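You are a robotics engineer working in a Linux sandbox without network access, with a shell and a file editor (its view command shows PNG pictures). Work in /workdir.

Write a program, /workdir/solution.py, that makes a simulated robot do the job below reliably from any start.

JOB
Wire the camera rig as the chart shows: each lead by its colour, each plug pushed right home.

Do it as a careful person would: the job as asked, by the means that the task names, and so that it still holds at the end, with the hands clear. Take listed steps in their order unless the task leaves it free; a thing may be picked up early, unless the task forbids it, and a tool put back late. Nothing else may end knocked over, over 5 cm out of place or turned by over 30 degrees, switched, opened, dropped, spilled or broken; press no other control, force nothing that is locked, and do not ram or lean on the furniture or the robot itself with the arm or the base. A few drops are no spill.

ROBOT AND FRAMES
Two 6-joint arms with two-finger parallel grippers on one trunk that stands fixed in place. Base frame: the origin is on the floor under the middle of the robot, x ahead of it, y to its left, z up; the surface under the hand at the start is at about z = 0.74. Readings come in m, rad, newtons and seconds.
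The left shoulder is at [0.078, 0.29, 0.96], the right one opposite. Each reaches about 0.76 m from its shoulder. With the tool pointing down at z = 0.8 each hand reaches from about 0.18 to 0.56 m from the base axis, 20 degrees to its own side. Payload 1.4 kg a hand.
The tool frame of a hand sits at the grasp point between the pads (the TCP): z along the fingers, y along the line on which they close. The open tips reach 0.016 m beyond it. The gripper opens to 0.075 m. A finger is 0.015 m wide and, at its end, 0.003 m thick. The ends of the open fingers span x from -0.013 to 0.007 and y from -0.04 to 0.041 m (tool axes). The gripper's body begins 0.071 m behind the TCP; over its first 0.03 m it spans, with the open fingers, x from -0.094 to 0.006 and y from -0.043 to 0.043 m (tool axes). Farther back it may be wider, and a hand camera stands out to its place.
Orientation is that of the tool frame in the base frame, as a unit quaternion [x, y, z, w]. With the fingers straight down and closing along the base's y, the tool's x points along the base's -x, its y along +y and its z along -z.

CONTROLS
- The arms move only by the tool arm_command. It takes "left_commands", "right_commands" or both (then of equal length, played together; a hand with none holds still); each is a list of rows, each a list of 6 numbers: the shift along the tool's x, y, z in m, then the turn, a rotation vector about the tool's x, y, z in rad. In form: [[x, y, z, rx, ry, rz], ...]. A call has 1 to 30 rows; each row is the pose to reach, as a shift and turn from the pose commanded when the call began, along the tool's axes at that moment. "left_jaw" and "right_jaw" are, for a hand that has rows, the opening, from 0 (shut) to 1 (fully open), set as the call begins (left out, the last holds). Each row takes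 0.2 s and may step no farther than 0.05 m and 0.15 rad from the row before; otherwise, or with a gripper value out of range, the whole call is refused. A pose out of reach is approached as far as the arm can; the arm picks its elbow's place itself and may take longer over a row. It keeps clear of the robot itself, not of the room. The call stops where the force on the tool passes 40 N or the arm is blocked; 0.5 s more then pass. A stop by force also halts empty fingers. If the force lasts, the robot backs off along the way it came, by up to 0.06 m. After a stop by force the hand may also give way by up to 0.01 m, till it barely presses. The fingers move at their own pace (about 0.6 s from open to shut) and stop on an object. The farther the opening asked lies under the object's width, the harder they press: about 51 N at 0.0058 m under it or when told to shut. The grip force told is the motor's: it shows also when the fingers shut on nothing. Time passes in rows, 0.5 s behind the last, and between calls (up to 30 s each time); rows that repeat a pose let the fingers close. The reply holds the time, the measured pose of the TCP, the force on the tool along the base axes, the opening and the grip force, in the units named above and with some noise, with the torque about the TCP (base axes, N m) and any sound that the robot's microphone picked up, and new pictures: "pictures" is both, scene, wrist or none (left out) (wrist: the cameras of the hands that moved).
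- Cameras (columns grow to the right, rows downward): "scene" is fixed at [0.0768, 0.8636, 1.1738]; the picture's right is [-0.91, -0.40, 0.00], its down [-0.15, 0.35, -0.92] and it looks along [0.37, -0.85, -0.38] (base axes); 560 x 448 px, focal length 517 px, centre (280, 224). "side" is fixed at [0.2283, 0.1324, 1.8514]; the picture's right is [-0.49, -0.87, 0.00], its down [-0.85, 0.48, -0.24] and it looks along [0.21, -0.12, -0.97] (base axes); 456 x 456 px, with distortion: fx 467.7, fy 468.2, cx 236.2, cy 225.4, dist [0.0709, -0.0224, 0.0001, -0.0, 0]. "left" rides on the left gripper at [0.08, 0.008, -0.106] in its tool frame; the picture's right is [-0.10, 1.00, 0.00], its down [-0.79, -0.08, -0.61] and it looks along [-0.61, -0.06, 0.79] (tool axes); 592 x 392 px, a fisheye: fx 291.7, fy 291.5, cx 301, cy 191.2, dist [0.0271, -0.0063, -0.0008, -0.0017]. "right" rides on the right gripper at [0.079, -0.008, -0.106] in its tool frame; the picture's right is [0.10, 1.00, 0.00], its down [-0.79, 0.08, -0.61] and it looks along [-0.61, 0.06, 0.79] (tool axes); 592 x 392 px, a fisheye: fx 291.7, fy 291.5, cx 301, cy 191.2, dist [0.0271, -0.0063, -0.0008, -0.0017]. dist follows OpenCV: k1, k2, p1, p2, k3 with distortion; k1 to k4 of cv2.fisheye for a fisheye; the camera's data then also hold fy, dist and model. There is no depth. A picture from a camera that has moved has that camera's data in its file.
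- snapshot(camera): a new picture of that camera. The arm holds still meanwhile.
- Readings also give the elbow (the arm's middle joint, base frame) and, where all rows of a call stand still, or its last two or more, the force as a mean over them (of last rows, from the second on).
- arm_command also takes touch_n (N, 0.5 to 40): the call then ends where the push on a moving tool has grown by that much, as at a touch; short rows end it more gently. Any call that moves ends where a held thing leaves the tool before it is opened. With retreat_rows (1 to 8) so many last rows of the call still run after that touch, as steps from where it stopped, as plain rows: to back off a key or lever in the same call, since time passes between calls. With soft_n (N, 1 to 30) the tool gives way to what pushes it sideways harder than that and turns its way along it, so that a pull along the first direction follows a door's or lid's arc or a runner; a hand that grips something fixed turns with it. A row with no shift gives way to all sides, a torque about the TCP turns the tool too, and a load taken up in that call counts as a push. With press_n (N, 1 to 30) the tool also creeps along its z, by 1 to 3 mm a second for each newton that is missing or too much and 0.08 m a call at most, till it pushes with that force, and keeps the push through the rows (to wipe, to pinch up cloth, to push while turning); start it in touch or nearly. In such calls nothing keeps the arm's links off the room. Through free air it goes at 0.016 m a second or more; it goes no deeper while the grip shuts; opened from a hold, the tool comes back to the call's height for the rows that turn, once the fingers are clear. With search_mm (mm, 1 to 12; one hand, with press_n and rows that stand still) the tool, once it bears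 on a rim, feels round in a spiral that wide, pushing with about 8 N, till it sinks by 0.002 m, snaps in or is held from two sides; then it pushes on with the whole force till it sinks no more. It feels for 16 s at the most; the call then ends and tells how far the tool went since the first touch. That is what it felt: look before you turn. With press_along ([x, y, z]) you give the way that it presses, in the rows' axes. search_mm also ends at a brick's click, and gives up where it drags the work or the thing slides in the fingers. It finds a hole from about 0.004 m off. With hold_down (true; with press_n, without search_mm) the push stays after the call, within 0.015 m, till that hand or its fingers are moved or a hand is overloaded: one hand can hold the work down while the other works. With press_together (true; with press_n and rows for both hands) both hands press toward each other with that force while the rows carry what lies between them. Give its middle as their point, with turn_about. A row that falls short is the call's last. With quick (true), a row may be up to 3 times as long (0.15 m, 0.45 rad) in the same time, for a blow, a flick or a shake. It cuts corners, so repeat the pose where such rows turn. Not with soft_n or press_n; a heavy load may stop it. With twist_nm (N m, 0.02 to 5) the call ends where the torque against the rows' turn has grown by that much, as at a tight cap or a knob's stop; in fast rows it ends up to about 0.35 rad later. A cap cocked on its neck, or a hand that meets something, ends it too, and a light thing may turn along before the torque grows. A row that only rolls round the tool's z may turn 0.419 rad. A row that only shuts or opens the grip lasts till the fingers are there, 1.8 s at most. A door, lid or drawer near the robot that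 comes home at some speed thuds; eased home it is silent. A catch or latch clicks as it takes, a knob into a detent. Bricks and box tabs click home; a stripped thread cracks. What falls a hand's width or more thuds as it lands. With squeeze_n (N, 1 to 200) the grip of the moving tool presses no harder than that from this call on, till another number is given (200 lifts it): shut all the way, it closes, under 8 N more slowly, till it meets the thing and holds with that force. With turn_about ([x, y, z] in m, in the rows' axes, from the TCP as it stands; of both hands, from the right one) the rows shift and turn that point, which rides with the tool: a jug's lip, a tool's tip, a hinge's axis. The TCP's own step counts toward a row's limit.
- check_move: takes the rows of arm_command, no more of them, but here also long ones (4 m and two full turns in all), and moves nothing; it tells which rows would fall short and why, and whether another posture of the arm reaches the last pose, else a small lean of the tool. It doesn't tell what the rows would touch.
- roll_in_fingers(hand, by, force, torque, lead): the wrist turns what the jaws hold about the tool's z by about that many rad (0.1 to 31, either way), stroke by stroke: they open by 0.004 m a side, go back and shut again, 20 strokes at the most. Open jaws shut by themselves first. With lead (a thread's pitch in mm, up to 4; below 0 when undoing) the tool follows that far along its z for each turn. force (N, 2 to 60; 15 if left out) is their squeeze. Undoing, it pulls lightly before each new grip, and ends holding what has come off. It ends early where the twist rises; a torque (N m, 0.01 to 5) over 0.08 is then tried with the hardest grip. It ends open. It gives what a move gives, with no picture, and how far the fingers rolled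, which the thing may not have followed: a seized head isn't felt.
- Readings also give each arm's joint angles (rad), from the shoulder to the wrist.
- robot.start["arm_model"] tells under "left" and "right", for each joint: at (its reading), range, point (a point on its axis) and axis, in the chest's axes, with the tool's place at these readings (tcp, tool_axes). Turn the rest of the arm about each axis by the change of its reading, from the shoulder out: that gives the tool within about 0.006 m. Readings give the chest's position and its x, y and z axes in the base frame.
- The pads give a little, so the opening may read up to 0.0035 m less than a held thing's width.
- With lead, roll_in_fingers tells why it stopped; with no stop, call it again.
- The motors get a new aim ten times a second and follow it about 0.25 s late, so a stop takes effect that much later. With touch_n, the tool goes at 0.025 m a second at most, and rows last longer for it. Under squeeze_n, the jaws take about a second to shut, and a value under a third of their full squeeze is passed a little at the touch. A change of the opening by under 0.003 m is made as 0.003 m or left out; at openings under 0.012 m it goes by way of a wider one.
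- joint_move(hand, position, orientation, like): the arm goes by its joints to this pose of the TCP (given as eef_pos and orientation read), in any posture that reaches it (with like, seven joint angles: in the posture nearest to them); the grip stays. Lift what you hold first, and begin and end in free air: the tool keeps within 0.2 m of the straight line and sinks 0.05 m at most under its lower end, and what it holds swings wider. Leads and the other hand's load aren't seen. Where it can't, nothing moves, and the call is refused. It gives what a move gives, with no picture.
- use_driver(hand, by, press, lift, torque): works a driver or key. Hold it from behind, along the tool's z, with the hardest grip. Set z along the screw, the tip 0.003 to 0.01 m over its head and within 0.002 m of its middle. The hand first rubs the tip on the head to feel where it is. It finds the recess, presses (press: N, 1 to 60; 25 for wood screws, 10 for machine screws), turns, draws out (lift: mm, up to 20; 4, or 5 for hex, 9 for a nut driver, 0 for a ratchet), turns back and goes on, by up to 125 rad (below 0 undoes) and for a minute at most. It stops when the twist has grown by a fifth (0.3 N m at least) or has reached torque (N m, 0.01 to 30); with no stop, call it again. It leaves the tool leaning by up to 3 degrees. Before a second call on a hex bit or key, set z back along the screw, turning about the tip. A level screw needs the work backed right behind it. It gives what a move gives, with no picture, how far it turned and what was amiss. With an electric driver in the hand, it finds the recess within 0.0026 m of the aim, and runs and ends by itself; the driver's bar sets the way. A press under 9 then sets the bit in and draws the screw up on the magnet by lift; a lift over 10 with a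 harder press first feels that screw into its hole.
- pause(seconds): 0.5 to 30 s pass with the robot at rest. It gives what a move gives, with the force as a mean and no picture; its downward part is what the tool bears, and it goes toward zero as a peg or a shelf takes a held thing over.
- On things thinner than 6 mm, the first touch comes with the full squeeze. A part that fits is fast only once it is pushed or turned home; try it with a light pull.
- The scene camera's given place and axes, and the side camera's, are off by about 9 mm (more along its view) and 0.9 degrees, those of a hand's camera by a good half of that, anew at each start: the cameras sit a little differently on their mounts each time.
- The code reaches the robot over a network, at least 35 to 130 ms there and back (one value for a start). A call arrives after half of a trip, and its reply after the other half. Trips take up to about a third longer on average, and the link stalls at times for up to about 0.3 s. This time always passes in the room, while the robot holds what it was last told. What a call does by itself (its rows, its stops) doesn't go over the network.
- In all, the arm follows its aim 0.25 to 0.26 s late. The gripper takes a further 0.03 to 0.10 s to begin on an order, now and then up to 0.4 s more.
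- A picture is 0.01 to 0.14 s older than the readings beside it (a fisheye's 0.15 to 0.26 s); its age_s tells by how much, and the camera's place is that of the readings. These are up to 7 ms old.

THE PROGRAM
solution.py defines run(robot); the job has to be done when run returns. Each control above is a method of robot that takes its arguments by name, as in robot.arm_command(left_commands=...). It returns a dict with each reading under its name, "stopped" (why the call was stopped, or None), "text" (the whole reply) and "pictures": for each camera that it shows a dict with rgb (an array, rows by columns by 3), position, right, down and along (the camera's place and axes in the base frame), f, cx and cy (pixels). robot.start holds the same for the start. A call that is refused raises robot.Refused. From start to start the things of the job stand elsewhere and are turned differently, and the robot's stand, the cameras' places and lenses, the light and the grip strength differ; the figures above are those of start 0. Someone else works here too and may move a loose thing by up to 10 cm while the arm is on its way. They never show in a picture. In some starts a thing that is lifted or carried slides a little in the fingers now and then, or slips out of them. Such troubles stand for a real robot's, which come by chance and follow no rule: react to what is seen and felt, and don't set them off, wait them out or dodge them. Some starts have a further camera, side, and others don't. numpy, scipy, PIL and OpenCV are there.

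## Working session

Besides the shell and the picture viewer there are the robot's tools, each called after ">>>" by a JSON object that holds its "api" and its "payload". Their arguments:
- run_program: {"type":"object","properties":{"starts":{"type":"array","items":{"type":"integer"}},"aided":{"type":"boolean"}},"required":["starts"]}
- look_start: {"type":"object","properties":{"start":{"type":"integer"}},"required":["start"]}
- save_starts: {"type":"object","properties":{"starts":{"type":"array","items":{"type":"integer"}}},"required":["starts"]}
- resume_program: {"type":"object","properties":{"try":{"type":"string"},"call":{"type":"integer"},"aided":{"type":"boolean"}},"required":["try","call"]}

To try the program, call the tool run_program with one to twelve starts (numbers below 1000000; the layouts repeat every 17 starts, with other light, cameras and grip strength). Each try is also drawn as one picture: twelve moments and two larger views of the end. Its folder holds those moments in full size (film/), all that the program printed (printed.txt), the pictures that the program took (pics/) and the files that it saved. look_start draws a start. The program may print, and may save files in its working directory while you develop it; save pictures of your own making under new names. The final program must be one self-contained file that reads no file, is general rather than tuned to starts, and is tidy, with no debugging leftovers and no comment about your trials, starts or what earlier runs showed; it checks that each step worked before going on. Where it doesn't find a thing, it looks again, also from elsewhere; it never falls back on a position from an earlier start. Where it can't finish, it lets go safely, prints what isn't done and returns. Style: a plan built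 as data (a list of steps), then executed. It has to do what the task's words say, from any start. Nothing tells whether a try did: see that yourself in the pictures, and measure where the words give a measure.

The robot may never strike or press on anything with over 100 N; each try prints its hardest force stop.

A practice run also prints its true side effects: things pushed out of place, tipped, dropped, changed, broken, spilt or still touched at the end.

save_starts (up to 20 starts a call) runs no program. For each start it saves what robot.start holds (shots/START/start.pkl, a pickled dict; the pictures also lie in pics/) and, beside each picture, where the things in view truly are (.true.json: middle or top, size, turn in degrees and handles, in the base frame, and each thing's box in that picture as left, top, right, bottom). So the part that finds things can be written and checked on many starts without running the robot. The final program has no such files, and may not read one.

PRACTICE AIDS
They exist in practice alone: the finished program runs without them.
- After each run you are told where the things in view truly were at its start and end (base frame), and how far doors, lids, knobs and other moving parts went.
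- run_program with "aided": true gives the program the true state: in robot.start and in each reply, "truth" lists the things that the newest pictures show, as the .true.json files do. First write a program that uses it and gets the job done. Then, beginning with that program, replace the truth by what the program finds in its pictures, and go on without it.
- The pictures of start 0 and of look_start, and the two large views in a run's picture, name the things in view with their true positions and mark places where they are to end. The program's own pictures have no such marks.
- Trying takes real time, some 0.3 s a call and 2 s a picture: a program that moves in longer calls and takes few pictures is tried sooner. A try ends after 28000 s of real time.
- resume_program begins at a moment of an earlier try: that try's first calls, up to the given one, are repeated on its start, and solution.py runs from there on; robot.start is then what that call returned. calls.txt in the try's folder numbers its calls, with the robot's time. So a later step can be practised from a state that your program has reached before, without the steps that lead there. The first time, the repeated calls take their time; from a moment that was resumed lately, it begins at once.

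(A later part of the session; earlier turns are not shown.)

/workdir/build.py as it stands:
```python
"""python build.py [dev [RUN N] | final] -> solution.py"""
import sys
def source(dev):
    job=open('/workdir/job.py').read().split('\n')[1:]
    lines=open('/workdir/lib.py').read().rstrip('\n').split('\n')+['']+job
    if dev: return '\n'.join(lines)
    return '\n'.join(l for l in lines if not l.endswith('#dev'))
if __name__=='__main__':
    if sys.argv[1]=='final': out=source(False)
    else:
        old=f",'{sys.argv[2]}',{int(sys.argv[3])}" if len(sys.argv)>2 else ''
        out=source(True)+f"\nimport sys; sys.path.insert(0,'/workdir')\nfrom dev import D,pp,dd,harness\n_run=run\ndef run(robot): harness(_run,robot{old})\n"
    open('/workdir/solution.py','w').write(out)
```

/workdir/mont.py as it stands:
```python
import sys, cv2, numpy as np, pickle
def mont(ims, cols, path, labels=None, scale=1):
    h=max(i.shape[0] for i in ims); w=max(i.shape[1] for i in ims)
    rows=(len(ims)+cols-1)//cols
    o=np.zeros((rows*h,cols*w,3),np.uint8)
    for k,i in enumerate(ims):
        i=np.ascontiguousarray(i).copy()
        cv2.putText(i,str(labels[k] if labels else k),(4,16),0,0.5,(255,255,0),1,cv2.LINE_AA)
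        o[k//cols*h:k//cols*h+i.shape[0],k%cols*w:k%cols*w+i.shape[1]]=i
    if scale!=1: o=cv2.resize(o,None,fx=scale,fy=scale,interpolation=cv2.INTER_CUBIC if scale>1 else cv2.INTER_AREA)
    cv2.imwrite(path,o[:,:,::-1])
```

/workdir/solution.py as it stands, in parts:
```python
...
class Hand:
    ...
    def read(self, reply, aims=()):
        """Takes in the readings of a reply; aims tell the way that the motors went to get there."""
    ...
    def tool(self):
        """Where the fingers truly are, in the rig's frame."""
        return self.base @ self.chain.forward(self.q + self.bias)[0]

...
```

```bash
cd /workdir && sed -n 560,802p job.py
```

```text
            return view

    # ---- steps: wiring

    def wire(self):
        """Chooses the next piece of work, till all plugs are in or nothing is left to try."""
        if any([hand.heard("pop") for hand in self.hands.values()]) and self.checks < 8:
            return [("check_all",), ("wire",)]
        if self.stale and self.loose:
            return [("glance",), ("wire",)]
        lost = [colour for colour in WIRING if len(self.lying(colour)) < self.missing(colour)]
        for colour in lost:
            if not self.searches[colour]:
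                return [("search", colour), ("wire",)]
        for (most_tries, most_searches), (colour, sockets) in itertools.product(((7, 4), (12, 6)), WIRING.items()):
            choices = [(plug, socket) for socket in sockets for plug in self.lying(colour)
                       if socket not in self.seated and self.tries[socket] < most_tries]
            if choices:
                plug, socket = min(choices, key=lambda choice: self.cost(*choice))
                for other in self.loose:
                    if socket == sockets[1] and self.goes_between(other, colour):
                        return [("approach", other, WIRING[other.colour][0]), ("wire",)]
                return [("approach", plug, socket), ("wire",)]
            if colour in lost and self.searches[colour] < most_searches:
                return [("draw_out" if self.draws[colour] < self.searches[colour] - 1 else "search", colour), ("wire",)]
        if not self.checked and self.checks < 8:
            return [("check_all",), ("wire",)]

    def glance(self):
        """Looks over the part of the table where the work goes on, since one lead drags others along."""
        self.stale = False
        middle = np.mean([plug.middle[1] for plug in next(filter(None, map(self.lying, WIRING)))]) + 0.03
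        (x, z, _, _), ys = LOOKOUTS[0], (middle - 0.045, middle + 0.045)
        for y in sorted(ys, key=lambda y: abs(y - self.hand.tool.p[1]) if self.hand else y):
            sides = [side for side in self.sides_near(y) if self.hands[side].reaches(tool_pose((x, y, z)))]
            if sides:
                self.look_out(y, LOOKOUTS[0], self.hand.side if self.hand and self.hand.side in sides else sides[0])

    def search(self, colour):
        """Looks from one place after another till the plugs of a colour are accounted for."""
        self.searches[colour] += 1
        D.say('===== search', colour)  #dev
        middle = np.mean([socket_pose(socket).p[1] for socket in WIRING[colour]])
        middle += 0.03 * ((self.searches[colour] - 1) % 3)
        for lookout, step in itertools.product(LOOKOUTS, (0, 1, -1, 2, -2)):
            self.look_out(middle + 0.08 * step, lookout, self.sides_near(middle + 0.03 * step)[0])
            if len(self.lying(colour)) == self.missing(colour):
                return
        return [("check", [socket]) for socket in WIRING[colour]]

    def draw_out(self, colour):
        """Plans to draw a lead back by its cord, since a plug that is not on the table may lie on the seated ones."""
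        right, left = WIRING[colour]
        empty, way = (right, -1) if left in self.seated else (left, 1)
        way *= (-1) ** self.draws[colour]
        self.draws[colour] += 1
        ys = np.linspace(socket_pose(right).p[1] - 0.06, socket_pose(left).p[1] + 0.06, 4)
        views = filter(None, [self.look_out(y, LOOKOUTS[0], self.sides_near(y)[0]) for y in ys])
        strands = [strand for view in views for strand in Strand.all_in(view, colour, self.shapes[colour])]
        D.say('===== draw', colour, way, [(round(s.trail[2].p[1] * 1e3), round(s.pose.yaw, 1), len(s.trail)) for s in strands])  #dev
        if strands and len(self.lying(colour)) < self.missing(colour):
            strand = max(strands, key=lambda strand: way * strand.trail[2].p[1] + MM * len(strand.trail))
            side, grip = self.tow_grip(strand)
            D.say('strand', side, pp(strand.pose @ grip.spot), round(grip.tilt / DEG), round(grip.clutter, 2))  #dev
            return [("pick", strand, grip, side, empty), ("draw", way), ("release",)]

    def draw(self, way):
        """Draws the held cord up, back and to one side, bit by bit, for as long as it comes along freely."""
        hand, start = self.hand, self.hand.tool
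        for back, aside, up in DRAW:
            goal = start.shifted(-back, way * aside, up)
            if not hand.reaches(goal):
                break
            hand.move(goal, slow=1, press=np.zeros(6))
            hand.send([hand.aim], look=True)  #dev
            D.say('drawn', pp(hand.tool)[:3], pp(goal)[:3], hand.width, hand.force)  #dev
            if hand.stopped or np.linalg.norm(goal.p - hand.tool.p) > 0.016:
                break
        # The opened fingers go some way along the cord, so that no taut loop stays on them.
        down = hand.tool.shifted(0.005, 0, start.p[2] + 0.006 - hand.tool.p[2])
        hand.move(down, slow=1, press=np.zeros(6))
        hand.move(down.shifted(0.02), slow=1, jaw=0.012)
        hand.send([hand.aim], look=True)  #dev

    def outlook(self, plug, side):
        """Makes ready the hand, if possible of that side, that can look at a plug from close by; gives its pose."""
        x, y = np.clip(plug.middle[0] - 0.015, -0.2, -0.065), np.clip(plug.middle[1], -0.5, 0.5)
        sides, yaw = (side, *self.hands), np.clip(plug.pose.yaw, -0.9, 0.9)
        for ahead, side, tilt, share in itertools.product((0, 0.04), sides, (12, 25, 0, -12), (1, 0.5, 0)):
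            goal = tool_pose((min(x + ahead, -0.065), y, CLEAR_Z), share * yaw, tilt * DEG)
            if self.hands[side].reaches(goal):
                self.use(side)
                return goal
        self.loose.remove(plug)
        raise Setback("the plug is out of reach")

    def inspect(self, plug, side):
        """Looks at a plug from close by; gives it as it is found there."""
        for _ in range(3):
            view = self.look(*self.route(self.outlook(plug, side)), jaw=0.06)
            shifts = {other: np.linalg.norm(other.middle - plug.middle)
                      for other in self.note(view) if other.colour == plug.colour}
            nearest = min(shifts, key=shifts.get, default=None)
            unseen = plug in self.loose
            if unseen:
                self.loose.remove(plug)
            if nearest and shifts[nearest] < 0.025:
                return nearest
            again = Plug(plug.colour, plug.shape, plug.pose, 0.0, Ground(view))
            plug = again if len(again.trail) > 3 else plug
            if unseen and len(plug.trail) > 3:
                self.loose.append(plug)
                self.awkward.add(plug.colour)
                return plug
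            if not nearest:
                break
            plug = nearest
        raise Setback("the plug is not where it was")

    def approach(self, plug, socket):
        """Plans the work on one plug: room for its cord first, then into its socket, or else to a handier place."""
        self.checked = False
        D.say('=====', plug.colour, socket, pp(plug.pose), 'try', self.tries[socket] + 1)  #dev
        if not self.in_way(plug, socket):
            self.tries[socket] += 1
            plug = self.inspect(plug, self.fitter(plug, socket) or self.sides_near(plug.middle[1])[0])
        for other in self.in_way(plug, socket):
            self.clearings[socket] += 1
            other, least = self.first_to_clear(other, socket)
            seen = self.inspect(other, self.sides_near(other.middle[1])[0])
            empty = [end for end in WIRING[other.colour] if end not in self.seated and end != socket]
            unmoved = np.linalg.norm(seen.middle - other.middle) < 0.008
            return self.tow(seen, empty[0], least, {socket}) if unmoved else []
        side = self.fitter(plug, socket)
        untidy = plug.grip.clutter > 0.3 or plug.covered > 0.1 or any(map(plug.fouls, self.loose))
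        if not side or untidy and self.tries[socket] % 3 or plug.shape.on_edge or plug.colour in self.awkward:
            return self.tow(plug, socket, TOW + 0.01 * min(self.tries[socket] - 1, 4), set())
        return [("pick", plug, plug.grip, side, socket), ("carry", socket), ("insert", socket), ("release",),
                ("confirm", socket)]

    def tow(self, plug, socket, least, planned):
        """The steps that move a plug, which is meant for socket, to a clear place."""
        self.awkward.discard(plug.colour)
        side, grip = self.tow_grip(plug)
        D.say('tow', plug.colour, side, pp(plug.pose), pp(grip.spot), round(grip.tilt / DEG), grip.flipped, 'lean', round(grip.lean / DEG), round(grip.clutter, 2))  #dev
        return [("pick", plug, grip, side, socket), ("put_down", least, planned), ("release",), ("look_back",)]

    def pick(self, plug, grip, side, socket):
        """Lowers the fingers round a plug or its cord till they touch the table, and shuts them."""
        hand, shape, pose, exact = self.use(side), plug.shape, plug.pose, grip is plug.grip
        room, lead = (grip.jaw - grip.width) / 2, np.zeros(3)

        def setback(why):
            self.awkward.add(plug.colour)
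            self.failed_grips.append(plug.pose @ grip.tool)
            return Setback(why)

        def sight(view, pose, depth):
            spread = spread_about(pose, view, (depth, 0.004, 0.01, 0.01, 0.1))
            seen, agreeing = (shape.seek(view, plug.mix, pose, spread) if grip.on_body
                              else plug.seek_cord(view, grip.spot))
            D.keep('pick', view, [(shape, seen)], view.patches, view.jump, 'plug', pp(seen), round(agreeing, 2), 'off', dd(hand.tool.minus(seen @ grip.tool)), hand.force)  #dev
            if agreeing > 0.4:
                pose = flat_pose(seen.p, seen.yaw)
            elif exact or not grip.on_body and hand.tool.minus(pose @ grip.tool)[2] > 0.01:
                plug.trail = []
                raise setback("the lead is not under the hand")
            miss = hand.tool.minus(pose @ grip.tool)
            return pose, (pose @ grip.spot).R.T @ miss[:3], miss[5]

        for _ in range(4):
            aside = self.sidestep(pose, grip, socket_pose(socket).p[1])
            parting = aside is not None and aside.any()
            goal = pose @ grip.tool.shifted(z=shape.height + 0.002 if parting else 0.022)
            if parting: D.say('parting', aside * 1e3)  #dev
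            way = self.route(goal.shifted(*aside)) + [goal] if parting else self.route(goal)
            view = self.look(*way, jaw=grip.jaw)
            pose, miss, turn = sight(view, pose, 0.004)
            if abs(miss[1]) < 0.004 and abs(miss[0]) < 0.01 and abs(turn) < 5 * DEG:
                break
        for attempt in range(4):
            goal = (pose @ grip.tool).shifted(*lead)
            view = self.look(goal.shifted(z=0.012), goal.shifted(z=-0.004), slow=1, press=np.zeros(6))
            lead = lead - 0.6 * np.clip(hand.tool.p - (pose @ grip.tool).p, -0.006, 0.006) * (1, 1, 0)
            pose, miss, turn = sight(view, pose, 0.004)
            if miss[2] > 0.009 and hand.force[2] > 5 and (attempt or abs(miss[1]) < room):
                break
            propped = max(0, -miss[2] - 0.0012)
            if miss[2] < 0.003:
                pose, miss, turn = sight(view, slide(pose, view, 2, miss[2] + propped), 0.0002)
            down = miss[2] < (0.003 if exact else 0.006)
            if down and abs(miss[1]) < room and -0.005 < miss[0] < 0.003 and abs(turn) < 6 * DEG:
                break
            lead[2] -= 0.002 * (miss[2] > 0.003 and hand.force[2] < 4)
        if miss[2] > (0.003 if exact else 0.007) or abs(miss[1]) > room + 0.002 or abs(miss[0]) > 0.006:
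            raise setback("the fingers do not get down beside the plug")
        view = self.settle(hand.send([hand.aim] * 6, jaw=0.0, look=True))
        D.say('width', hand.width, hand.reply[hand.side + '_grasp_force'])  #dev
        widths = [posture.width for posture in self.postures[plug.colour]] if grip.on_body else [grip.width]
        if not min(widths) - 0.004 < hand.width < max(widths) + (0.0005 if exact else 0.004):
            raise setback("the grip is not on the plug alone")
        plug.held, plug.taken, plug.socket, hand.load = hand.tool.inv() @ pose, grip, socket, plug
        plug.on_edge = len(widths) > 1 and hand.width < min(widths) + 0.001
        self.loose = [other for other in self.loose if other is not plug]
        if exact and plug.on_edge:
            raise Setback("the plug lies on its edge")
        if exact:
            self.measure_grip(view, slide(pose, view, 2, hand.tool.minus(pose @ grip.tool)[2] + propped))

    def refit(self, view, expected, pose, agreeing):
        """A fit of the held plug, or, if that is poor, a better one from among the ways it can have slid and tipped."""
        if agreeing > 0.75:
            return pose, agreeing
        plug, pivot = self.hand.load, Pose((-HOLD_AT, 0, 0))
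        spread = spread_in_hand(expected, view, (0.3, 4, 0.3, 0.5, 8, 0.7))
        starts = [expected @ pivot @ Pose((0, 0, z * MM), rotation((0, pitch * DEG, 0))) @ pivot.inv()
                  for z in (-5, -2.5, 0, 2.5, 5) for pitch in (-12, -6, 0, 6, 12)]
        best = max((plug.shape.fit(view, plug.mix, expected, spread, (4, 3, 2, 1.5), start) for start in starts),
                   key=lambda fit: fit[1])
        return best if best[1] > agreeing + 0.1 else (pose, agreeing)

    def measure_grip(self, view, pose):
        """Finds how a plug that was just taken, and still lies on the table, sits in the fingers."""
        tool, plug = self.hand.tool, self.hand.load
        expected = tool @ pinched(tool.inv() @ pose)
        fit = plug.shape.seek(view, plug.mix, expected, spread_in_hand(expected, view, (0.2, 2, 0.5, 0.6, 0.5, 1)))
        pose, agreeing = self.refit(view, expected, *fit)
        plug.held = tool.inv() @ pose
        D.keep('held', view, [(plug.shape, pose)], view.patches, dd(pose.minus(expected)), round(fit[1], 2), round(agreeing, 2), 'nominal', pp(plug.grip.tool @ plug.held))  #dev
        if agreeing < 0.45:
            raise Setback("the plug is not to be made out in the fingers")

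    def way_to(self, goal):
        """Waypoints that draw the held plug from under what lies on it and over goal, no higher than need be."""
        hand, plug, cords = self.hand, self.hand.load, self.hanging()
        pose = hand.tool @ plug.held

        def top_near(pose):
            return cords[gaps(cords, plug.spine(pose)) < 0.02, 2].max(initial=Ground.LEVEL)

        outline = pose @ np.vstack(plug.shape.parts)
        overhead = any(self.clearance(outline * (1, 1, 0) + (0, 0, z)) < 0.008 for z in (-0.004, 0.004))
        back = min((-0.056 if overhead else -0.02) - outline[:, 0].max(), 0)
```

```bash
cd /workdir && python - <<'E'
import re
s=open('job.py').read()
a="if hand.stopped or np.linalg.norm(goal.p - hand.tool.p) > 0.016:"
assert s.count(a)==1
s=s.replace(a,"if hand.stopped or np.linalg.norm(goal.p - hand.tool.p) > 0.009:")
open('job.py','w').write(s)
E
cp job.py old/job52.py; python build.py final && python -m py_compile solution.py && wc solution.py && awk 'length>120' solution.py | wc -l; grep -n "#dev\|\bD\.\|open(\|truth\|pickle" solution.py; cp solution.py old/final52.py; diff old/final44.py solution.py; sed -n 1,60p solution.py
```

```text
  1989  13156 106169 solution.py
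0
1043c1043
<     """A way to take a lead with the fingertips on the table; tool is given in the plug's frame."""
---
>     """A way to take a lead with the fingertips on the table; tool is given in the plug's frame.
1045c1045,1049
<     def __init__(self, shape, spot=Pose((-HOLD_AT, 0, 0)), tilt=TILT, lean=0.0, flipped=False, clutter=0.0):
---
>     Unless it straddles them, the fingers push hanging cords aside on their way down.
>     """
> 
>     def __init__(self, shape, spot=Pose((-HOLD_AT, 0, 0)), tilt=TILT, lean=0.0, flipped=False, clutter=0.0,
>                  straddles=False):
1047c1051
<         self.on_body = spot.p[0] > -shape.length
---
>         self.on_body, self.straddles = spot.p[0] > -shape.length, straddles
1101a1106,1110
>     def fouls(self, other, pose=None):
>         """Whether this plug or the first of its cord, as it lies or at pose, crosses the other end of its lead."""
>         neck = (pose or self.pose) @ lattice(np.arange(-90, 9, 4) * MM, (0,), 0)
>         return other is not self and other.colour == self.colour and gaps(neck, other.line(10)).min() < 0.005
> 
1142a1152,1169
> class Strand(Plug):
>     """A straight run of cord that leads away from the rig, taken as the trail of a plug that need not be there."""
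> 
>     @classmethod
>     def all_in(cls, view, colour, shape):
>         ground, boot = Ground(view), Pose((shape.length + shape.boot, 0, 0))
>         line = lattice((-0.12,), view.camera.p[1] + np.arange(-0.07, 0.07, 0.002), TABLE_Z + 3 * MM)
>         strands = [cls(colour, shape, shape.lying(x, y, yaw) @ boot, 0.0, ground)
>                    for x, y, _ in line[view.paints_at(line) == COLOURS.index(colour)] for yaw in (-0.6, 0, 0.6)]
>         return [strand for strand in strands
>                 if len(strand.trail) > 9 and np.ptp([pose.yaw for pose in strand.trail[:9]]) < 35 * DEG]
> 
>     def grips(self):
>         for pose, tilt in itertools.product(self.trail[1:6], (-12, 8)):
>             spot = self.pose.inv() @ pose
>             yield Grip(self.shape, spot, tilt * DEG, clutter=self.clutter(spot, 7 * MM), straddles=True)
> 
> 
1158a1186,1187
> # the stages in which a lead is drawn off the seated ones by its cord: back, aside and up
> DRAW = [(0.01, 0.0, 0.03), (0.02, 0.01, 0.05), (0.035, 0.025, 0.05), (0.05, 0.035, 0.04), (0.07, 0.04, 0.03)]
1196,1197c1225,1226
<         self.tries, self.clearings, self.searches, self.checks = Counter(), Counter(), Counter(), 0
<         self.failed_grips, self.checked = [], False
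---
>         self.tries, self.clearings, self.searches, self.draws = Counter(), Counter(), Counter(), Counter()
>         self.failed_grips, self.checks, self.checked = [], 0, False
1262c1291
<         spot, cords = pose @ grip.spot, self.hanging()
---
>         spot, cords = pose @ grip.spot, np.zeros((0, 3)) if grip.straddles else self.hanging()
1431a1461,1462
>         for mate in self.lying(plug.colour):
>             costs += [4 * plug.fouls(mate, flat_pose(place, heading)) for place, heading in zip(places, headings)]
1481a1513
>         """Notes the plugs that are seen from a lookout; gives the view, or None if the hand does not get there."""
1486c1518,1520
<             self.note(self.look(*self.route(goal), jaw=jaw))
---
>             view = self.look(*self.route(goal), jaw=jaw)
>             self.note(view)
>             return view
1500c1534
<         for (most_tries, most_searches), (colour, sockets) in itertools.product(((7, 2), (12, 4)), WIRING.items()):
---
>         for (most_tries, most_searches), (colour, sockets) in itertools.product(((7, 4), (12, 6)), WIRING.items()):
1510c1544
<                 return [("search", colour), ("wire",)]
---
>                 return [("draw_out" if self.draws[colour] < self.searches[colour] - 1 else "search", colour), ("wire",)]
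1527c1561,1562
<         middle = np.mean([socket_pose(socket).p[1] for socket in WIRING[colour]]) + 0.03 * (self.searches[colour] - 1)
---
>         middle = np.mean([socket_pose(socket).p[1] for socket in WIRING[colour]])
>         middle += 0.03 * ((self.searches[colour] - 1) % 3)
1532c1567,1596
<         return [("check_all",)]
---
>         return [("check", [socket]) for socket in WIRING[colour]]
> 
>     def draw_out(self, colour):
>         """Plans to draw a lead back by its cord, since a plug that is not on the table may lie on the seated ones."""
>         right, left = WIRING[colour]
>         empty, way = (right, -1) if left in self.seated else (left, 1)
>         way *= (-1) ** self.draws[colour]
>         self.draws[colour] += 1
>         ys = np.linspace(socket_pose(right).p[1] - 0.06, socket_pose(left).p[1] + 0.06, 4)
>         views = filter(None, [self.look_out(y, LOOKOUTS[0], self.sides_near(y)[0]) for y in ys])
>         strands = [strand for view in views for strand in Strand.all_in(view, colour, self.shapes[colour])]
>         if strands and len(self.lying(colour)) < self.missing(colour):
>             strand = max(strands, key=lambda strand: way * strand.trail[2].p[1] + MM * len(strand.trail))
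>             side, grip = self.tow_grip(strand)
>             return [("pick", strand, grip, side, empty), ("draw", way), ("release",)]
> 
>     def draw(self, way):
>         """Draws the held cord up, back and to one side, bit by bit, for as long as it comes along freely."""
>         hand, start = self.hand, self.hand.tool
>         for back, aside, up in DRAW:
>             goal = start.shifted(-back, way * aside, up)
>             if not hand.reaches(goal):
>                 break
>             hand.move(goal, slow=1, press=np.zeros(6))
>             if hand.stopped or np.linalg.norm(goal.p - hand.tool.p) > 0.009:
>                 break
>         # The opened fingers go some way along the cord, so that no taut loop stays on them.
>         down = hand.tool.shifted(0.005, 0, start.p[2] + 0.006 - hand.tool.p[2])
>         hand.move(down, slow=1, press=np.zeros(6))
>         hand.move(down.shifted(0.02), slow=1, jaw=0.012)
1583,1584c1647,1648
<         untidy = (plug.grip.clutter > 0.3 or plug.covered > 0.1) and self.tries[socket] % 3 != 0
<         if not side or untidy or plug.shape.on_edge or plug.colour in self.awkward:
---
>         untidy = plug.grip.clutter > 0.3 or plug.covered > 0.1 or any(map(plug.fouls, self.loose))
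>         if not side or untidy and self.tries[socket] % 3 or plug.shape.on_edge or plug.colour in self.awkward:
1648c1712
<         self.loose.remove(plug)
---
>         self.loose = [other for other in self.loose if other is not plug]
1843c1907
<         self.searches[self.wiring[socket]] = 0
---
>         self.searches[self.wiring[socket]] = self.draws[self.wiring[socket]] = 0
"""Wires the camera rig: seven leads, fourteen plugs.

Everything is worked out in the rig's frame: the origin lies in the middle of the
devices' fronts at socket height, x points into the fronts, y to the left, z up.
"""
import contextlib
import copy
import itertools
import re
from collections import Counter

import cv2
import numpy as np
from scipy.ndimage import gaussian_filter1d
from scipy.spatial.transform import Rotation

MM = 0.001
DEG = np.pi / 180

# ------------------------------------------------------------------ geometry


def rotation(vector):
    return cv2.Rodrigues(np.asarray(vector, float))[0]


def skew(v):
    return np.array([[0, -v[2], v[1]], [v[2], 0, -v[0]], [-v[1], v[0], 0]])


class Pose:
    """A rigid frame: origin p and axes R (as columns)."""

    def __init__(self, p=(0, 0, 0), R=np.eye(3)):
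        self.p, self.R = np.array(p, float), R

    def __matmul__(self, other):
        if isinstance(other, Pose):
            return Pose(self.p + self.R @ other.p, self.R @ other.R)
        return np.asarray(other) @ self.R.T + self.p

    def inv(self):
        return Pose(-self.R.T @ self.p, self.R.T)

    def nudged(self, step):
        """Shifted by step[:3] and turned about its own origin by step[3:]."""
        return Pose(self.p + step[:3], rotation(step[3:]) @ self.R)

    def shifted(self, x=0.0, y=0.0, z=0.0):
        return Pose(self.p + (x, y, z), self.R)

    def minus(self, other):
        return np.r_[self.p - other.p, Rotation.from_matrix(self.R @ other.R.T).as_rotvec()]

    @property
    def yaw(self):
        return np.arctan2(-self.R[0, 1], self.R[1, 1])


def flat_pose(p, yaw=0.0):
```

>>> {"api": "run_program", "payload": {"starts": [420,421,422,423,424,425,426,427,428,429,430,431]}}

```text
start 420: the program ran to its end; ended at 756 s after 337 calls; force stops 0; side effects: none; picture: runs/052_start420/film.png
truly, at the start (base frame, m): white lead middle [0.372, 0.363, 0.744]; white plug middle [0.464, 0.441, 0.747], turned -62.0 degrees; white plug middle [0.487, 0.397, 0.747], turned -62.0 degrees; red lead middle [0.39, 0.282, 0.743]; red plug middle [0.509, 0.282, 0.746], turned -102.0 degrees; red plug middle [0.498, 0.233, 0.746], turned -103.0 degrees; green lead middle [0.389, 0.105, 0.743]; green plug middle [0.502, 0.142, 0.746], turned -84.0 degrees; green plug middle [0.507, 0.092, 0.746], turned -84.0 degrees; yellow lead middle [0.326, -0.054, 0.743]; yellow plug middle [0.43, 0.008, 0.746], turned -71.0 degrees; yellow plug middle [0.446, -0.039, 0.746], turned -71.0 degrees; purple lead middle [0.307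, -0.135, 0.743]; purple plug middle [0.422, -0.096, 0.746], turned -83.0 degrees; purple plug middle [0.428, -0.146, 0.746], turned -83.0 degrees; black lead middle [0.387, -0.27, 0.743]
truly, at the end (base frame, m): white lead middle [0.41, 0.339, 0.761]; white plug middle [0.525, 0.385, 0.781], turned -90.0 degrees; white plug middle [0.525, 0.295, 0.781], turned -90.0 degrees; red lead middle [0.411, 0.182, 0.762]; red plug middle [0.523, 0.245, 0.781], turned -90.0 degrees; red plug middle [0.523, 0.121, 0.781], turned -90.0 degrees; green lead middle [0.416, 0.105, 0.762]; green plug middle [0.523, 0.195, 0.781], turned -90.0 degrees; green plug middle [0.523, 0.016, 0.781], turned -90.0 degrees; yellow lead middle [0.416, -0.011, 0.762]; yellow plug middle [0.525, 0.079, 0.781], turned -90.0 degrees; yellow plug middle [0.525, -0.098, 0.781], turned -90.0 degrees; purple lead middle [0.411, -0.085, 0.761]; purple plug middle [0.525, -0.026, 0.781], turned -90.0 degrees; purple plug middle [0.525, -0.143, 0.781], turned -90.0 degrees; black lead middle [0.409, -0.218, 0.761]
All plugs are in.

start 421: the program ran to its end; ended at 551 s after 249 calls; force stops 0; side effects: none; picture: runs/052_start421/film.png
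truly, at the start (base frame, m): white lead middle [0.38, 0.423, 0.743]; white plug middle [0.501, 0.428, 0.747], turned -99.0 degrees; white plug middle [0.493, 0.379, 0.747], turned -99.0 degrees; red lead middle [0.324, 0.153, 0.743]; red plug middle [0.4, 0.245, 0.746], turned -52.0 degrees; red plug middle [0.431, 0.206, 0.746], turned -51.0 degrees; green lead middle [0.309, 0.151, 0.745]; green plug middle [0.429, 0.151, 0.746], turned -101.0 degrees; green plug middle [0.416, 0.104, 0.746], turned -101.0 degrees; yellow lead middle [0.358, 0.046, 0.743]; yellow plug middle [0.478, 0.058, 0.746], turned -96.0 degrees; yellow plug middle [0.473, 0.008, 0.746], turned -96.0 degrees; purple lead middle [0.301, -0.109, 0.743]; purple plug middle [0.408, -0.051, 0.746], turned -73.0 degrees; purple plug middle [0.422, -0.099, 0.746], turned -73.0 degrees; black lead middle [0.376, -0.296, 0.743]
truly, at the end (base frame, m): white lead middle [0.41, 0.339, 0.763]; white plug middle [0.525, 0.385, 0.782], turned -90.0 degrees; white plug middle [0.525, 0.295, 0.781], turned -90.0 degrees; red lead middle [0.411, 0.182, 0.762]; red plug middle [0.523, 0.245, 0.781], turned -91.0 degrees; red plug middle [0.523, 0.121, 0.781], turned -90.0 degrees; green lead middle [0.416, 0.105, 0.762]; green plug middle [0.523, 0.195, 0.781], turned -90.0 degrees; green plug middle [0.523, 0.016, 0.781], turned -90.0 degrees; yellow lead middle [0.416, -0.01, 0.761]; yellow plug middle [0.525, 0.079, 0.781], turned -90.0 degrees; yellow plug middle [0.525, -0.098, 0.781], turned -90.0 degrees; purple lead middle [0.411, -0.086, 0.761]; purple plug middle [0.525, -0.026, 0.781], turned -90.0 degrees; purple plug middle [0.525, -0.143, 0.781], turned -90.0 degrees; black lead middle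 [0.409, -0.229, 0.76]
All plugs are in.

start 422: the program ran to its end; ended at 606 s after 261 calls; force stops 0; side effects: none; picture: runs/052_start422/film.png
truly, at the start (base frame, m): white lead middle [0.393, 0.365, 0.743]; white plug middle [0.481, 0.448, 0.747], turned -59.0 degrees; white plug middle [0.507, 0.406, 0.747], turned -59.0 degrees; red lead middle [0.341, 0.201, 0.744]; red plug middle [0.425, 0.286, 0.746], turned -55.0 degrees; red plug middle [0.449, 0.244, 0.746], turned -60.0 degrees; green lead middle [0.294, 0.115, 0.744]; green plug middle [0.406, 0.137, 0.746], turned -94.0 degrees; green plug middle [0.414, 0.092, 0.746], turned -88.0 degrees; yellow lead middle [0.388, 0.044, 0.744]; yellow plug middle [0.498, 0.097, 0.746], turned -80.0 degrees; yellow plug middle [0.507, 0.047, 0.746], turned -80.0 degrees; purple lead middle [0.364, -0.015, 0.743]; purple plug middle [0.485, -0.019, 0.746], turned -104.0 degrees; purple plug middle [0.473, -0.067, 0.746], turned -104.0 degrees; black lead middle [0.364, -0.19, 0.743]
truly, at the end (base frame, m): white lead middle [0.41, 0.338, 0.761]; white plug middle [0.525, 0.384, 0.78], turned -89.0 degrees; white plug middle [0.525, 0.295, 0.781], turned -90.0 degrees; red lead middle [0.412, 0.179, 0.761]; red plug middle [0.523, 0.245, 0.781], turned -90.0 degrees; red plug middle [0.523, 0.121, 0.781], turned -90.0 degrees; green lead middle [0.415, 0.105, 0.762]; green plug middle [0.522, 0.194, 0.779], turned -88.0 degrees; green plug middle [0.523, 0.016, 0.781], turned -90.0 degrees; yellow lead middle [0.417, -0.013, 0.762]; yellow plug middle [0.525, 0.079, 0.781], turned -90.0 degrees; yellow plug middle [0.525, -0.098, 0.781], turned -90.0 degrees;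 purple lead middle [0.411, -0.086, 0.761]; purple plug middle [0.525, -0.026, 0.781], turned -90.0 degrees; purple plug middle [0.525, -0.143, 0.781], turned -90.0 degrees; black lead middle [0.409, -0.229, 0.761]
All plugs are in.

start 423: the program ran to its end; ended at 673 s after 287 calls; force stops 0; side effects: none; picture: runs/052_start423/film.png
truly, at the start (base frame, m): white lead middle [0.344, 0.366, 0.743]; white plug middle [0.461, 0.397, 0.747], turned -87.0 degrees; white plug middle [0.463, 0.347, 0.747], turned -87.0 degrees; red lead middle [0.331, 0.252, 0.743]; red plug middle [0.449, 0.264, 0.746], turned -96.0 degrees; red plug middle [0.443, 0.215, 0.746], turned -96.0 degrees; green lead middle [0.307, 0.123, 0.743]; green plug middle [0.429, 0.135, 0.746], turned -93.0 degrees; green plug middle [0.416, 0.089, 0.746], turned -96.0 degrees; yellow lead middle [0.319, 0.056, 0.744]; yellow plug middle [0.432, 0.021, 0.746], turned -118.0 degrees; yellow plug middle [0.413, -0.025, 0.746], turned -121.0 degrees; purple lead middle [0.387, -0.077, 0.743]; purple plug middle [0.508, -0.069, 0.746], turned -98.0 degrees; purple plug middle [0.501, -0.118, 0.746], turned -98.0 degrees; black lead middle [0.279, -0.179, 0.743]
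truly, at the end (base frame, m): white lead middle [0.41, 0.338, 0.762]; white plug middle [0.525, 0.385, 0.781], turned -90.0 degrees; white plug middle [0.525, 0.295, 0.782], turned -90.0 degrees; red lead middle [0.411, 0.182, 0.762]; red plug middle [0.523, 0.245, 0.781], turned -90.0 degrees; red plug middle [0.523, 0.121, 0.781], turned -90.0 degrees; green lead middle [0.416, 0.104, 0.762]; green plug middle [0.523, 0.195, 0.781], turned -90.0 degrees; green plug middle [0.523, 0.016, 0.781], turned -90.0 degrees; yellow lead middle [0.416, -0.01, 0.762]; yellow plug middle [0.525, 0.079, 0.781], turned -90.0 degrees; yellow plug middle [0.525, -0.098, 0.781], turned -90.0 degrees; purple lead middle [0.411, -0.085, 0.761]; purple plug middle [0.525, -0.026, 0.781], turned -90.0 degrees; purple plug middle [0.525, -0.143, 0.781], turned -90.0 degrees; black lead middle [0.409, -0.228, 0.761]
All plugs are in.

start 424: the program ran to its end; ended at 734 s after 309 calls; force stops 0; side effects: none; picture: runs/052_start424/film.png
truly, at the start (base frame, m): white lead middle [0.331, 0.316, 0.743]; white plug middle [0.433, 0.381, 0.747], turned -69.0 degrees; white plug middle [0.45, 0.334, 0.747], turned -69.0 degrees; red lead middle [0.377, 0.245, 0.743]; red plug middle [0.494, 0.267, 0.746], turned -92.0 degrees; red plug middle [0.492, 0.217, 0.746], turned -92.0 degrees; green lead middle [0.352, 0.07, 0.745]; green plug middle [0.438, 0.155, 0.746], turned -58.0 degrees; green plug middle [0.461, 0.112, 0.746], turned -58.0 degrees; yellow lead middle [0.391, 0.048, 0.744]; yellow plug middle [0.508, 0.02, 0.746], turned -116.0 degrees; yellow plug middle [0.488, -0.025, 0.746], turned -115.0 degrees; purple lead middle [0.321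, -0.034, 0.744]; purple plug middle [0.431, -0.083, 0.746], turned -123.0 degrees; purple plug middle [0.406, -0.121, 0.746], turned -125.0 degrees; black lead middle [0.325, -0.143, 0.743]
truly, at the end (base frame, m): white lead middle [0.41, 0.338, 0.762]; white plug middle [0.525, 0.385, 0.781], turned -90.0 degrees; white plug middle [0.525, 0.295, 0.782], turned -90.0 degrees; red lead middle [0.411, 0.182, 0.761]; red plug middle [0.523, 0.245, 0.78], turned -90.0 degrees; red plug middle [0.523, 0.121, 0.781], turned -90.0 degrees; green lead middle [0.416, 0.105, 0.761]; green plug middle [0.523, 0.195, 0.781], turned -90.0 degrees; green plug middle [0.523, 0.016, 0.781], turned -90.0 degrees; yellow lead middle [0.416, -0.009, 0.764]; yellow plug middle [0.525, 0.079, 0.781], turned -90.0 degrees; yellow plug middle [0.525, -0.098, 0.781], turned -90.0 degrees; purple lead middle [0.411, -0.085, 0.761]; purple plug middle [0.525, -0.026, 0.781], turned -90.0 degrees; purple plug middle [0.525, -0.143, 0.781], turned -90.0 degrees; black lead middle [0.409, -0.228, 0.761]
All plugs are in.

start 425: the program ran to its end; ended at 666 s after 294 calls; force stops 1, the hardest at 40 N; side effects: none; picture: runs/052_start425/film.png
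truly, at the start (base frame, m): white lead middle [0.351, 0.457, 0.743]; white plug middle [0.471, 0.444, 0.747], turned -108.0 degrees; white plug middle [0.456, 0.397, 0.747], turned -108.0 degrees; red lead middle [0.331, 0.251, 0.743]; red plug middle [0.441, 0.293, 0.746], turned -80.0 degrees; red plug middle [0.45, 0.243, 0.746], turned -80.0 degrees; green lead middle [0.268, 0.178, 0.743]; green plug middle [0.388, 0.183, 0.746], turned -98.0 degrees; green plug middle [0.379, 0.135, 0.746], turned -101.0 degrees; yellow lead middle [0.364, 0.003, 0.744]; yellow plug middle [0.484, 0.027, 0.746], turned -90.0 degrees; yellow plug middle [0.48, -0.022, 0.746], turned -91.0 degrees; purple lead middle [0.342, -0.049, 0.744]; purple plug middle [0.461, -0.072, 0.746], turned -108.0 degrees; purple plug middle [0.441, -0.117, 0.746], turned -114.0 degrees; black lead middle [0.289, -0.21, 0.743]
truly, at the end (base frame, m): white lead middle [0.41, 0.34, 0.762]; white plug middle [0.525, 0.385, 0.781], turned -90.0 degrees; white plug middle [0.525, 0.295, 0.782], turned -91.0 degrees; red lead middle [0.411, 0.182, 0.762]; red plug middle [0.523, 0.245, 0.781], turned -90.0 degrees; red plug middle [0.523, 0.121, 0.781], turned -90.0 degrees; green lead middle [0.416, 0.105, 0.762]; green plug middle [0.523, 0.195, 0.781], turned -90.0 degrees; green plug middle [0.523, 0.016, 0.781], turned -90.0 degrees; yellow lead middle [0.417, -0.011, 0.761]; yellow plug middle [0.525, 0.079, 0.781], turned -90.0 degrees; yellow plug middle [0.525, -0.098, 0.781], turned -91.0 degrees; purple lead middle [0.411, -0.083, 0.762]; purple plug middle [0.525, -0.026, 0.781], turned -90.0 degrees; purple plug middle [0.525, -0.143, 0.781], turned -90.0 degrees; black lead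 middle [0.409, -0.227, 0.761]
All plugs are in.

start 426: the program ran to its end; ended at 822 s after 356 calls; force stops 0; side effects: none; picture: runs/052_start426/film.png
truly, at the start (base frame, m): white lead middle [0.356, 0.372, 0.743]; white plug middle [0.468, 0.418, 0.747], turned -79.0 degrees; white plug middle [0.477, 0.369, 0.747], turned -79.0 degrees; red lead middle [0.296, 0.201, 0.743]; red plug middle [0.409, 0.24, 0.746], turned -83.0 degrees; red plug middle [0.415, 0.19, 0.746], turned -83.0 degrees; green lead middle [0.4, 0.06, 0.743]; green plug middle [0.485, 0.144, 0.746], turned -58.0 degrees; green plug middle [0.512, 0.101, 0.746], turned -58.0 degrees; yellow lead middle [0.381, 0.009, 0.746]; yellow plug middle [0.501, 0.019, 0.746], turned -98.0 degrees; yellow plug middle [0.494, -0.031, 0.746], turned -98.0 degrees; purple lead middle [0.248, -0.063, 0.743]; purple plug middle [0.354, -0.005, 0.746], turned -73.0 degrees; purple plug middle [0.369, -0.052, 0.746], turned -73.0 degrees; black lead middle [0.398, -0.204, 0.743]
truly, at the end (base frame, m): white lead middle [0.41, 0.338, 0.762]; white plug middle [0.525, 0.385, 0.782], turned -90.0 degrees; white plug middle [0.525, 0.295, 0.781], turned -90.0 degrees; red lead middle [0.411, 0.182, 0.763]; red plug middle [0.523, 0.245, 0.782], turned -90.0 degrees; red plug middle [0.523, 0.121, 0.781], turned -90.0 degrees; green lead middle [0.416, 0.104, 0.762]; green plug middle [0.523, 0.195, 0.781], turned -90.0 degrees; green plug middle [0.523, 0.016, 0.781], turned -90.0 degrees; yellow lead middle [0.416, -0.011, 0.762]; yellow plug middle [0.525, 0.079, 0.781], turned -90.0 degrees; yellow plug middle [0.525, -0.098, 0.781], turned -90.0 degrees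; purple lead middle [0.411, -0.087, 0.762]; purple plug middle [0.525, -0.026, 0.781], turned -90.0 degrees; purple plug middle [0.525, -0.143, 0.781], turned -90.0 degrees; black lead middle [0.409, -0.229, 0.76]
All plugs are in.

start 427: the program ran to its end; ended at 654 s after 284 calls; force stops 0; side effects: none; picture: runs/052_start427/film.png
truly, at the start (base frame, m): white lead middle [0.387, 0.411, 0.743]; white plug middle [0.5, 0.453, 0.747], turned -82.0 degrees; white plug middle [0.507, 0.403, 0.747], turned -82.0 degrees; red lead middle [0.385, 0.229, 0.743]; red plug middle [0.494, 0.276, 0.746], turned -79.0 degrees; red plug middle [0.504, 0.227, 0.746], turned -79.0 degrees; green lead middle [0.327, 0.121, 0.743]; green plug middle [0.437, 0.165, 0.746], turned -80.0 degrees; green plug middle [0.446, 0.116, 0.746], turned -80.0 degrees; yellow lead middle [0.298, -0.025, 0.743]; yellow plug middle [0.408, 0.027, 0.746], turned -76.0 degrees; yellow plug middle [0.419, -0.021, 0.746], turned -76.0 degrees; purple lead middle [0.295, -0.126, 0.744]; purple plug middle [0.394, -0.053, 0.746], turned -68.0 degrees; purple plug middle [0.421, -0.131, 0.747], turned -76.0 degrees; black lead middle [0.368, -0.185, 0.743]
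truly, at the end (base frame, m): white lead middle [0.41, 0.338, 0.762]; white plug middle [0.525, 0.385, 0.781], turned -90.0 degrees; white plug middle [0.525, 0.295, 0.782], turned -90.0 degrees; red lead middle [0.411, 0.182, 0.762]; red plug middle [0.523, 0.245, 0.781], turned -90.0 degrees; red plug middle [0.523, 0.121, 0.781], turned -90.0 degrees; green lead middle [0.416, 0.105, 0.762]; green plug middle [0.523, 0.195, 0.781], turned -90.0 degrees; green plug middle [0.523, 0.016, 0.781], turned -90.0 degrees; yellow lead middle [0.416, -0.011, 0.762]; yellow plug middle [0.525, 0.079, 0.781], turned -90.0 degrees; yellow plug middle [0.525, -0.098, 0.781], turned -90.0 degrees; purple lead middle [0.411, -0.086, 0.762]; purple plug middle [0.525, -0.026, 0.781], turned -90.0 degrees; purple plug middle [0.525, -0.143, 0.781], turned -90.0 degrees; black lead middle [0.409, -0.228, 0.761]
All plugs are in.

start 428: the program ran to its end; ended at 754 s after 329 calls; force stops 0; side effects: none; picture: runs/052_start428/film.png
truly, at the start (base frame, m): white lead middle [0.296, 0.477, 0.743]; white plug middle [0.416, 0.478, 0.747], turned -102.0 degrees; white plug middle [0.406, 0.429, 0.747], turned -102.0 degrees; red lead middle [0.3, 0.362, 0.743]; red plug middle [0.422, 0.348, 0.746], turned -105.0 degrees; red plug middle [0.398, 0.301, 0.746], turned -105.0 degrees; green lead middle [0.322, 0.276, 0.743]; green plug middle [0.435, 0.237, 0.746], turned -113.0 degrees; green plug middle [0.409, 0.197, 0.746], turned -124.0 degrees; yellow lead middle [0.332, 0.142, 0.743]; yellow plug middle [0.453, 0.139, 0.746], turned -103.0 degrees; yellow plug middle [0.441, 0.091, 0.746], turned -103.0 degrees; purple lead middle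 [0.295, -0.014, 0.743]; purple plug middle [0.416, -0.023, 0.746], turned -106.0 degrees; purple plug middle [0.402, -0.071, 0.746], turned -106.0 degrees; black lead middle [0.391, -0.118, 0.743]
truly, at the end (base frame, m): white lead middle [0.41, 0.438, 0.761]; white plug middle [0.525, 0.485, 0.781], turned -90.0 degrees; white plug middle [0.525, 0.395, 0.781], turned -90.0 degrees; red lead middle [0.411, 0.281, 0.761]; red plug middle [0.523, 0.345, 0.781], turned -90.0 degrees; red plug middle [0.523, 0.221, 0.781], turned -90.0 degrees; green lead middle [0.416, 0.205, 0.762]; green plug middle [0.523, 0.295, 0.781], turned -90.0 degrees; green plug middle [0.523, 0.116, 0.781], turned -90.0 degrees; yellow lead middle [0.416, 0.09, 0.762]; yellow plug middle [0.525, 0.179, 0.781], turned -90.0 degrees; yellow plug middle [0.525, 0.002, 0.781], turned -90.0 degrees; purple lead middle [0.411, 0.016, 0.761]; purple plug middle [0.525, 0.074, 0.781], turned -90.0 degrees; purple plug middle [0.525, -0.043, 0.781], turned -90.0 degrees; black lead middle [0.409, -0.129, 0.761]
pick: the fingers do not get down beside the plug
All plugs are in.

start 429: the program ran to its end; ended at 742 s after 327 calls; force stops 0; side effects: none; picture: runs/052_start429/film.png
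truly, at the start (base frame, m): white lead middle [0.302, 0.376, 0.743]; white plug middle [0.422, 0.372, 0.747], turned -103.0 degrees; white plug middle [0.411, 0.324, 0.747], turned -105.0 degrees; red lead middle [0.355, 0.296, 0.743]; red plug middle [0.472, 0.271, 0.746], turned -115.0 degrees; red plug middle [0.451, 0.226, 0.746], turned -115.0 degrees; green lead middle [0.384, 0.157, 0.743]; green plug middle [0.503, 0.152, 0.746], turned -105.0 degrees; green plug middle [0.49, 0.103, 0.746], turned -105.0 degrees; yellow lead middle [0.377, -0.041, 0.743]; yellow plug middle [0.474, 0.031, 0.746], turned -65.0 degrees; yellow plug middle [0.496, -0.014, 0.746], turned -66.0 degrees; purple lead middle [0.308, -0.127, 0.745]; purple plug middle [0.428, -0.135, 0.746], turned 88.0 degrees; purple plug middle [0.409, -0.177, 0.747], turned 57.0 degrees; black lead middle [0.279, -0.226, 0.743]
truly, at the end (base frame, m): white lead middle [0.41, 0.339, 0.762]; white plug middle [0.525, 0.385, 0.781], turned -90.0 degrees; white plug middle [0.525, 0.295, 0.782], turned -90.0 degrees; red lead middle [0.411, 0.182, 0.762]; red plug middle [0.523, 0.245, 0.781], turned -90.0 degrees; red plug middle [0.523, 0.121, 0.781], turned -90.0 degrees; green lead middle [0.416, 0.105, 0.762]; green plug middle [0.523, 0.195, 0.781], turned -90.0 degrees; green plug middle [0.523, 0.016, 0.781], turned -90.0 degrees; yellow lead middle [0.416, -0.012, 0.763]; yellow plug middle [0.525, 0.079, 0.781], turned -89.0 degrees; yellow plug middle [0.525, -0.098, 0.781], turned -90.0 degrees; purple lead middle [0.422, -0.085, 0.765]; purple plug middle [0.525, -0.026, 0.781], turned 90.0 degrees; purple plug middle [0.525, -0.143, 0.781], turned 90.0 degrees; black lead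 middle [0.409, -0.228, 0.761]
All plugs are in.

start 430: the program ran to its end; ended at 703 s after 308 calls; force stops 0; side effects: none; picture: runs/052_start430/film.png
truly, at the start (base frame, m): white lead middle [0.332, 0.391, 0.743]; white plug middle [0.446, 0.351, 0.747], turned -121.0 degrees; white plug middle [0.42, 0.308, 0.747], turned -121.0 degrees; red lead middle [0.382, 0.144, 0.745]; red plug middle [0.459, 0.236, 0.746], turned -53.0 degrees; red plug middle [0.487, 0.195, 0.746], turned -52.0 degrees; green lead middle [0.358, 0.105, 0.743]; green plug middle [0.48, 0.1, 0.746], turned -101.0 degrees; green plug middle [0.465, 0.068, 0.746], turned -94.0 degrees; yellow lead middle [0.305, -0.049, 0.743]; yellow plug middle [0.411, 0.011, 0.746], turned -72.0 degrees; yellow plug middle [0.426, -0.037, 0.746], turned -72.0 degrees; purple lead middle [0.394, -0.079, 0.743]; purple plug middle [0.511, -0.037, 0.746], turned -95.0 degrees; purple plug middle [0.507, -0.087, 0.746], turned -95.0 degrees; black lead middle [0.313, -0.25, 0.743]
truly, at the end (base frame, m): white lead middle [0.41, 0.338, 0.76]; white plug middle [0.525, 0.385, 0.78], turned -90.0 degrees; white plug middle [0.525, 0.295, 0.78], turned -90.0 degrees; red lead middle [0.411, 0.182, 0.761]; red plug middle [0.523, 0.245, 0.781], turned -90.0 degrees; red plug middle [0.523, 0.121, 0.781], turned -90.0 degrees; green lead middle [0.416, 0.105, 0.762]; green plug middle [0.523, 0.195, 0.781], turned -90.0 degrees; green plug middle [0.523, 0.016, 0.781], turned -90.0 degrees; yellow lead middle [0.416, -0.011, 0.762]; yellow plug middle [0.525, 0.079, 0.781], turned -90.0 degrees; yellow plug middle [0.525, -0.098, 0.781], turned -90.0 degrees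; purple lead middle [0.413, -0.101, 0.761]; purple plug middle [0.525, -0.026, 0.78], turned -90.0 degrees; purple plug middle [0.525, -0.143, 0.781], turned -90.0 degrees; black lead middle [0.409, -0.228, 0.761]
All plugs are in.

start 431: the program ran to its end; ended at 1592 s after 669 calls; force stops 0; side effects: none; picture: runs/052_start431/film.png
truly, at the start (base frame, m): white lead middle [0.382, 0.366, 0.743]; white plug middle [0.503, 0.366, 0.747], turned -102.0 degrees; white plug middle [0.492, 0.317, 0.747], turned -102.0 degrees; red lead middle [0.363, 0.26, 0.743]; red plug middle [0.482, 0.25, 0.746], turned -107.0 degrees; red plug middle [0.467, 0.202, 0.746], turned -107.0 degrees; green lead middle [0.337, 0.05, 0.743]; green plug middle [0.431, 0.123, 0.746], turned -66.0 degrees; green plug middle [0.452, 0.078, 0.746], turned -65.0 degrees; yellow lead middle [0.279, 0.023, 0.746]; yellow plug middle [0.397, 0.013, 0.747], turned -106.0 degrees; yellow plug middle [0.385, -0.042, 0.746], turned -114.0 degrees; purple lead middle [0.382, -0.143, 0.747]; purple plug middle [0.472, -0.075, 0.747], turned 133.0 degrees; purple plug middle [0.497, -0.112, 0.746], turned 102.0 degrees; black lead middle [0.392, -0.214, 0.744]
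truly, at the end (base frame, m): white lead middle [0.41, 0.338, 0.761]; white plug middle [0.525, 0.385, 0.781], turned -90.0 degrees; white plug middle [0.525, 0.295, 0.781], turned -90.0 degrees; red lead middle [0.411, 0.182, 0.761]; red plug middle [0.523, 0.245, 0.781], turned -90.0 degrees; red plug middle [0.523, 0.121, 0.781], turned -90.0 degrees; green lead middle [0.453, 0.107, 0.771]; green plug middle [0.523, 0.195, 0.781], turned -89.0 degrees; green plug middle [0.523, 0.016, 0.781], turned -90.0 degrees; yellow lead middle [0.459, 0.045, 0.77]; yellow plug middle [0.525, 0.078, 0.781], turned -89.0 degrees; yellow plug middle [0.525, -0.098, 0.781], turned -91.0 degrees; purple lead middle [0.424, -0.102, 0.767]; purple plug middle [0.525, -0.026, 0.781], turned 91.0 degrees; purple plug middle [0.525, -0.143, 0.781], turned 89.0 degrees; black lead middle [0.419, -0.191, 0.761]
look_back: the arm met something
pick: the lead is not under the hand
pick: the grip is not on the plug alone
insert: the plug does not go in
All plugs are in.
```

```bash
cd /workdir && cat endview.py && python endview.py 52 || python endview.py 052
```

```text
"""python endview.py RUN: for each start the last pictures that show the right end of the rig from the check"""
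import sys,glob,json,cv2,numpy as np
from mont import mont
ims=[];lab=[]
for d in sorted(glob.glob(f'runs/{int(sys.argv[1]):03d}_*'),key=lambda d:int(d.split('start')[1])):
    fs=sorted(glob.glob(d+'/pics/*_right.json'))
    last=[(f,json.load(open(f))) for f in fs[-8:]]
    last=[(f,j) for f,j in last if j['position'][2]>0.9 and j['position'][0]>0.38][-3:]
    f,j=min(last,key=lambda x:x[1]['position'][1])
    im=np.rot90(cv2.imread(f[:-4]+'png')[:,:,::-1],2); im=np.clip(im*(110/max(np.median(im),30)),0,255).astype(np.uint8)
    ims.append(im[190:380,40:480]); lab.append(d.split('start')[1]+' '+f[-14:-11])
mont(ims,3,'v/a.png',lab)
```

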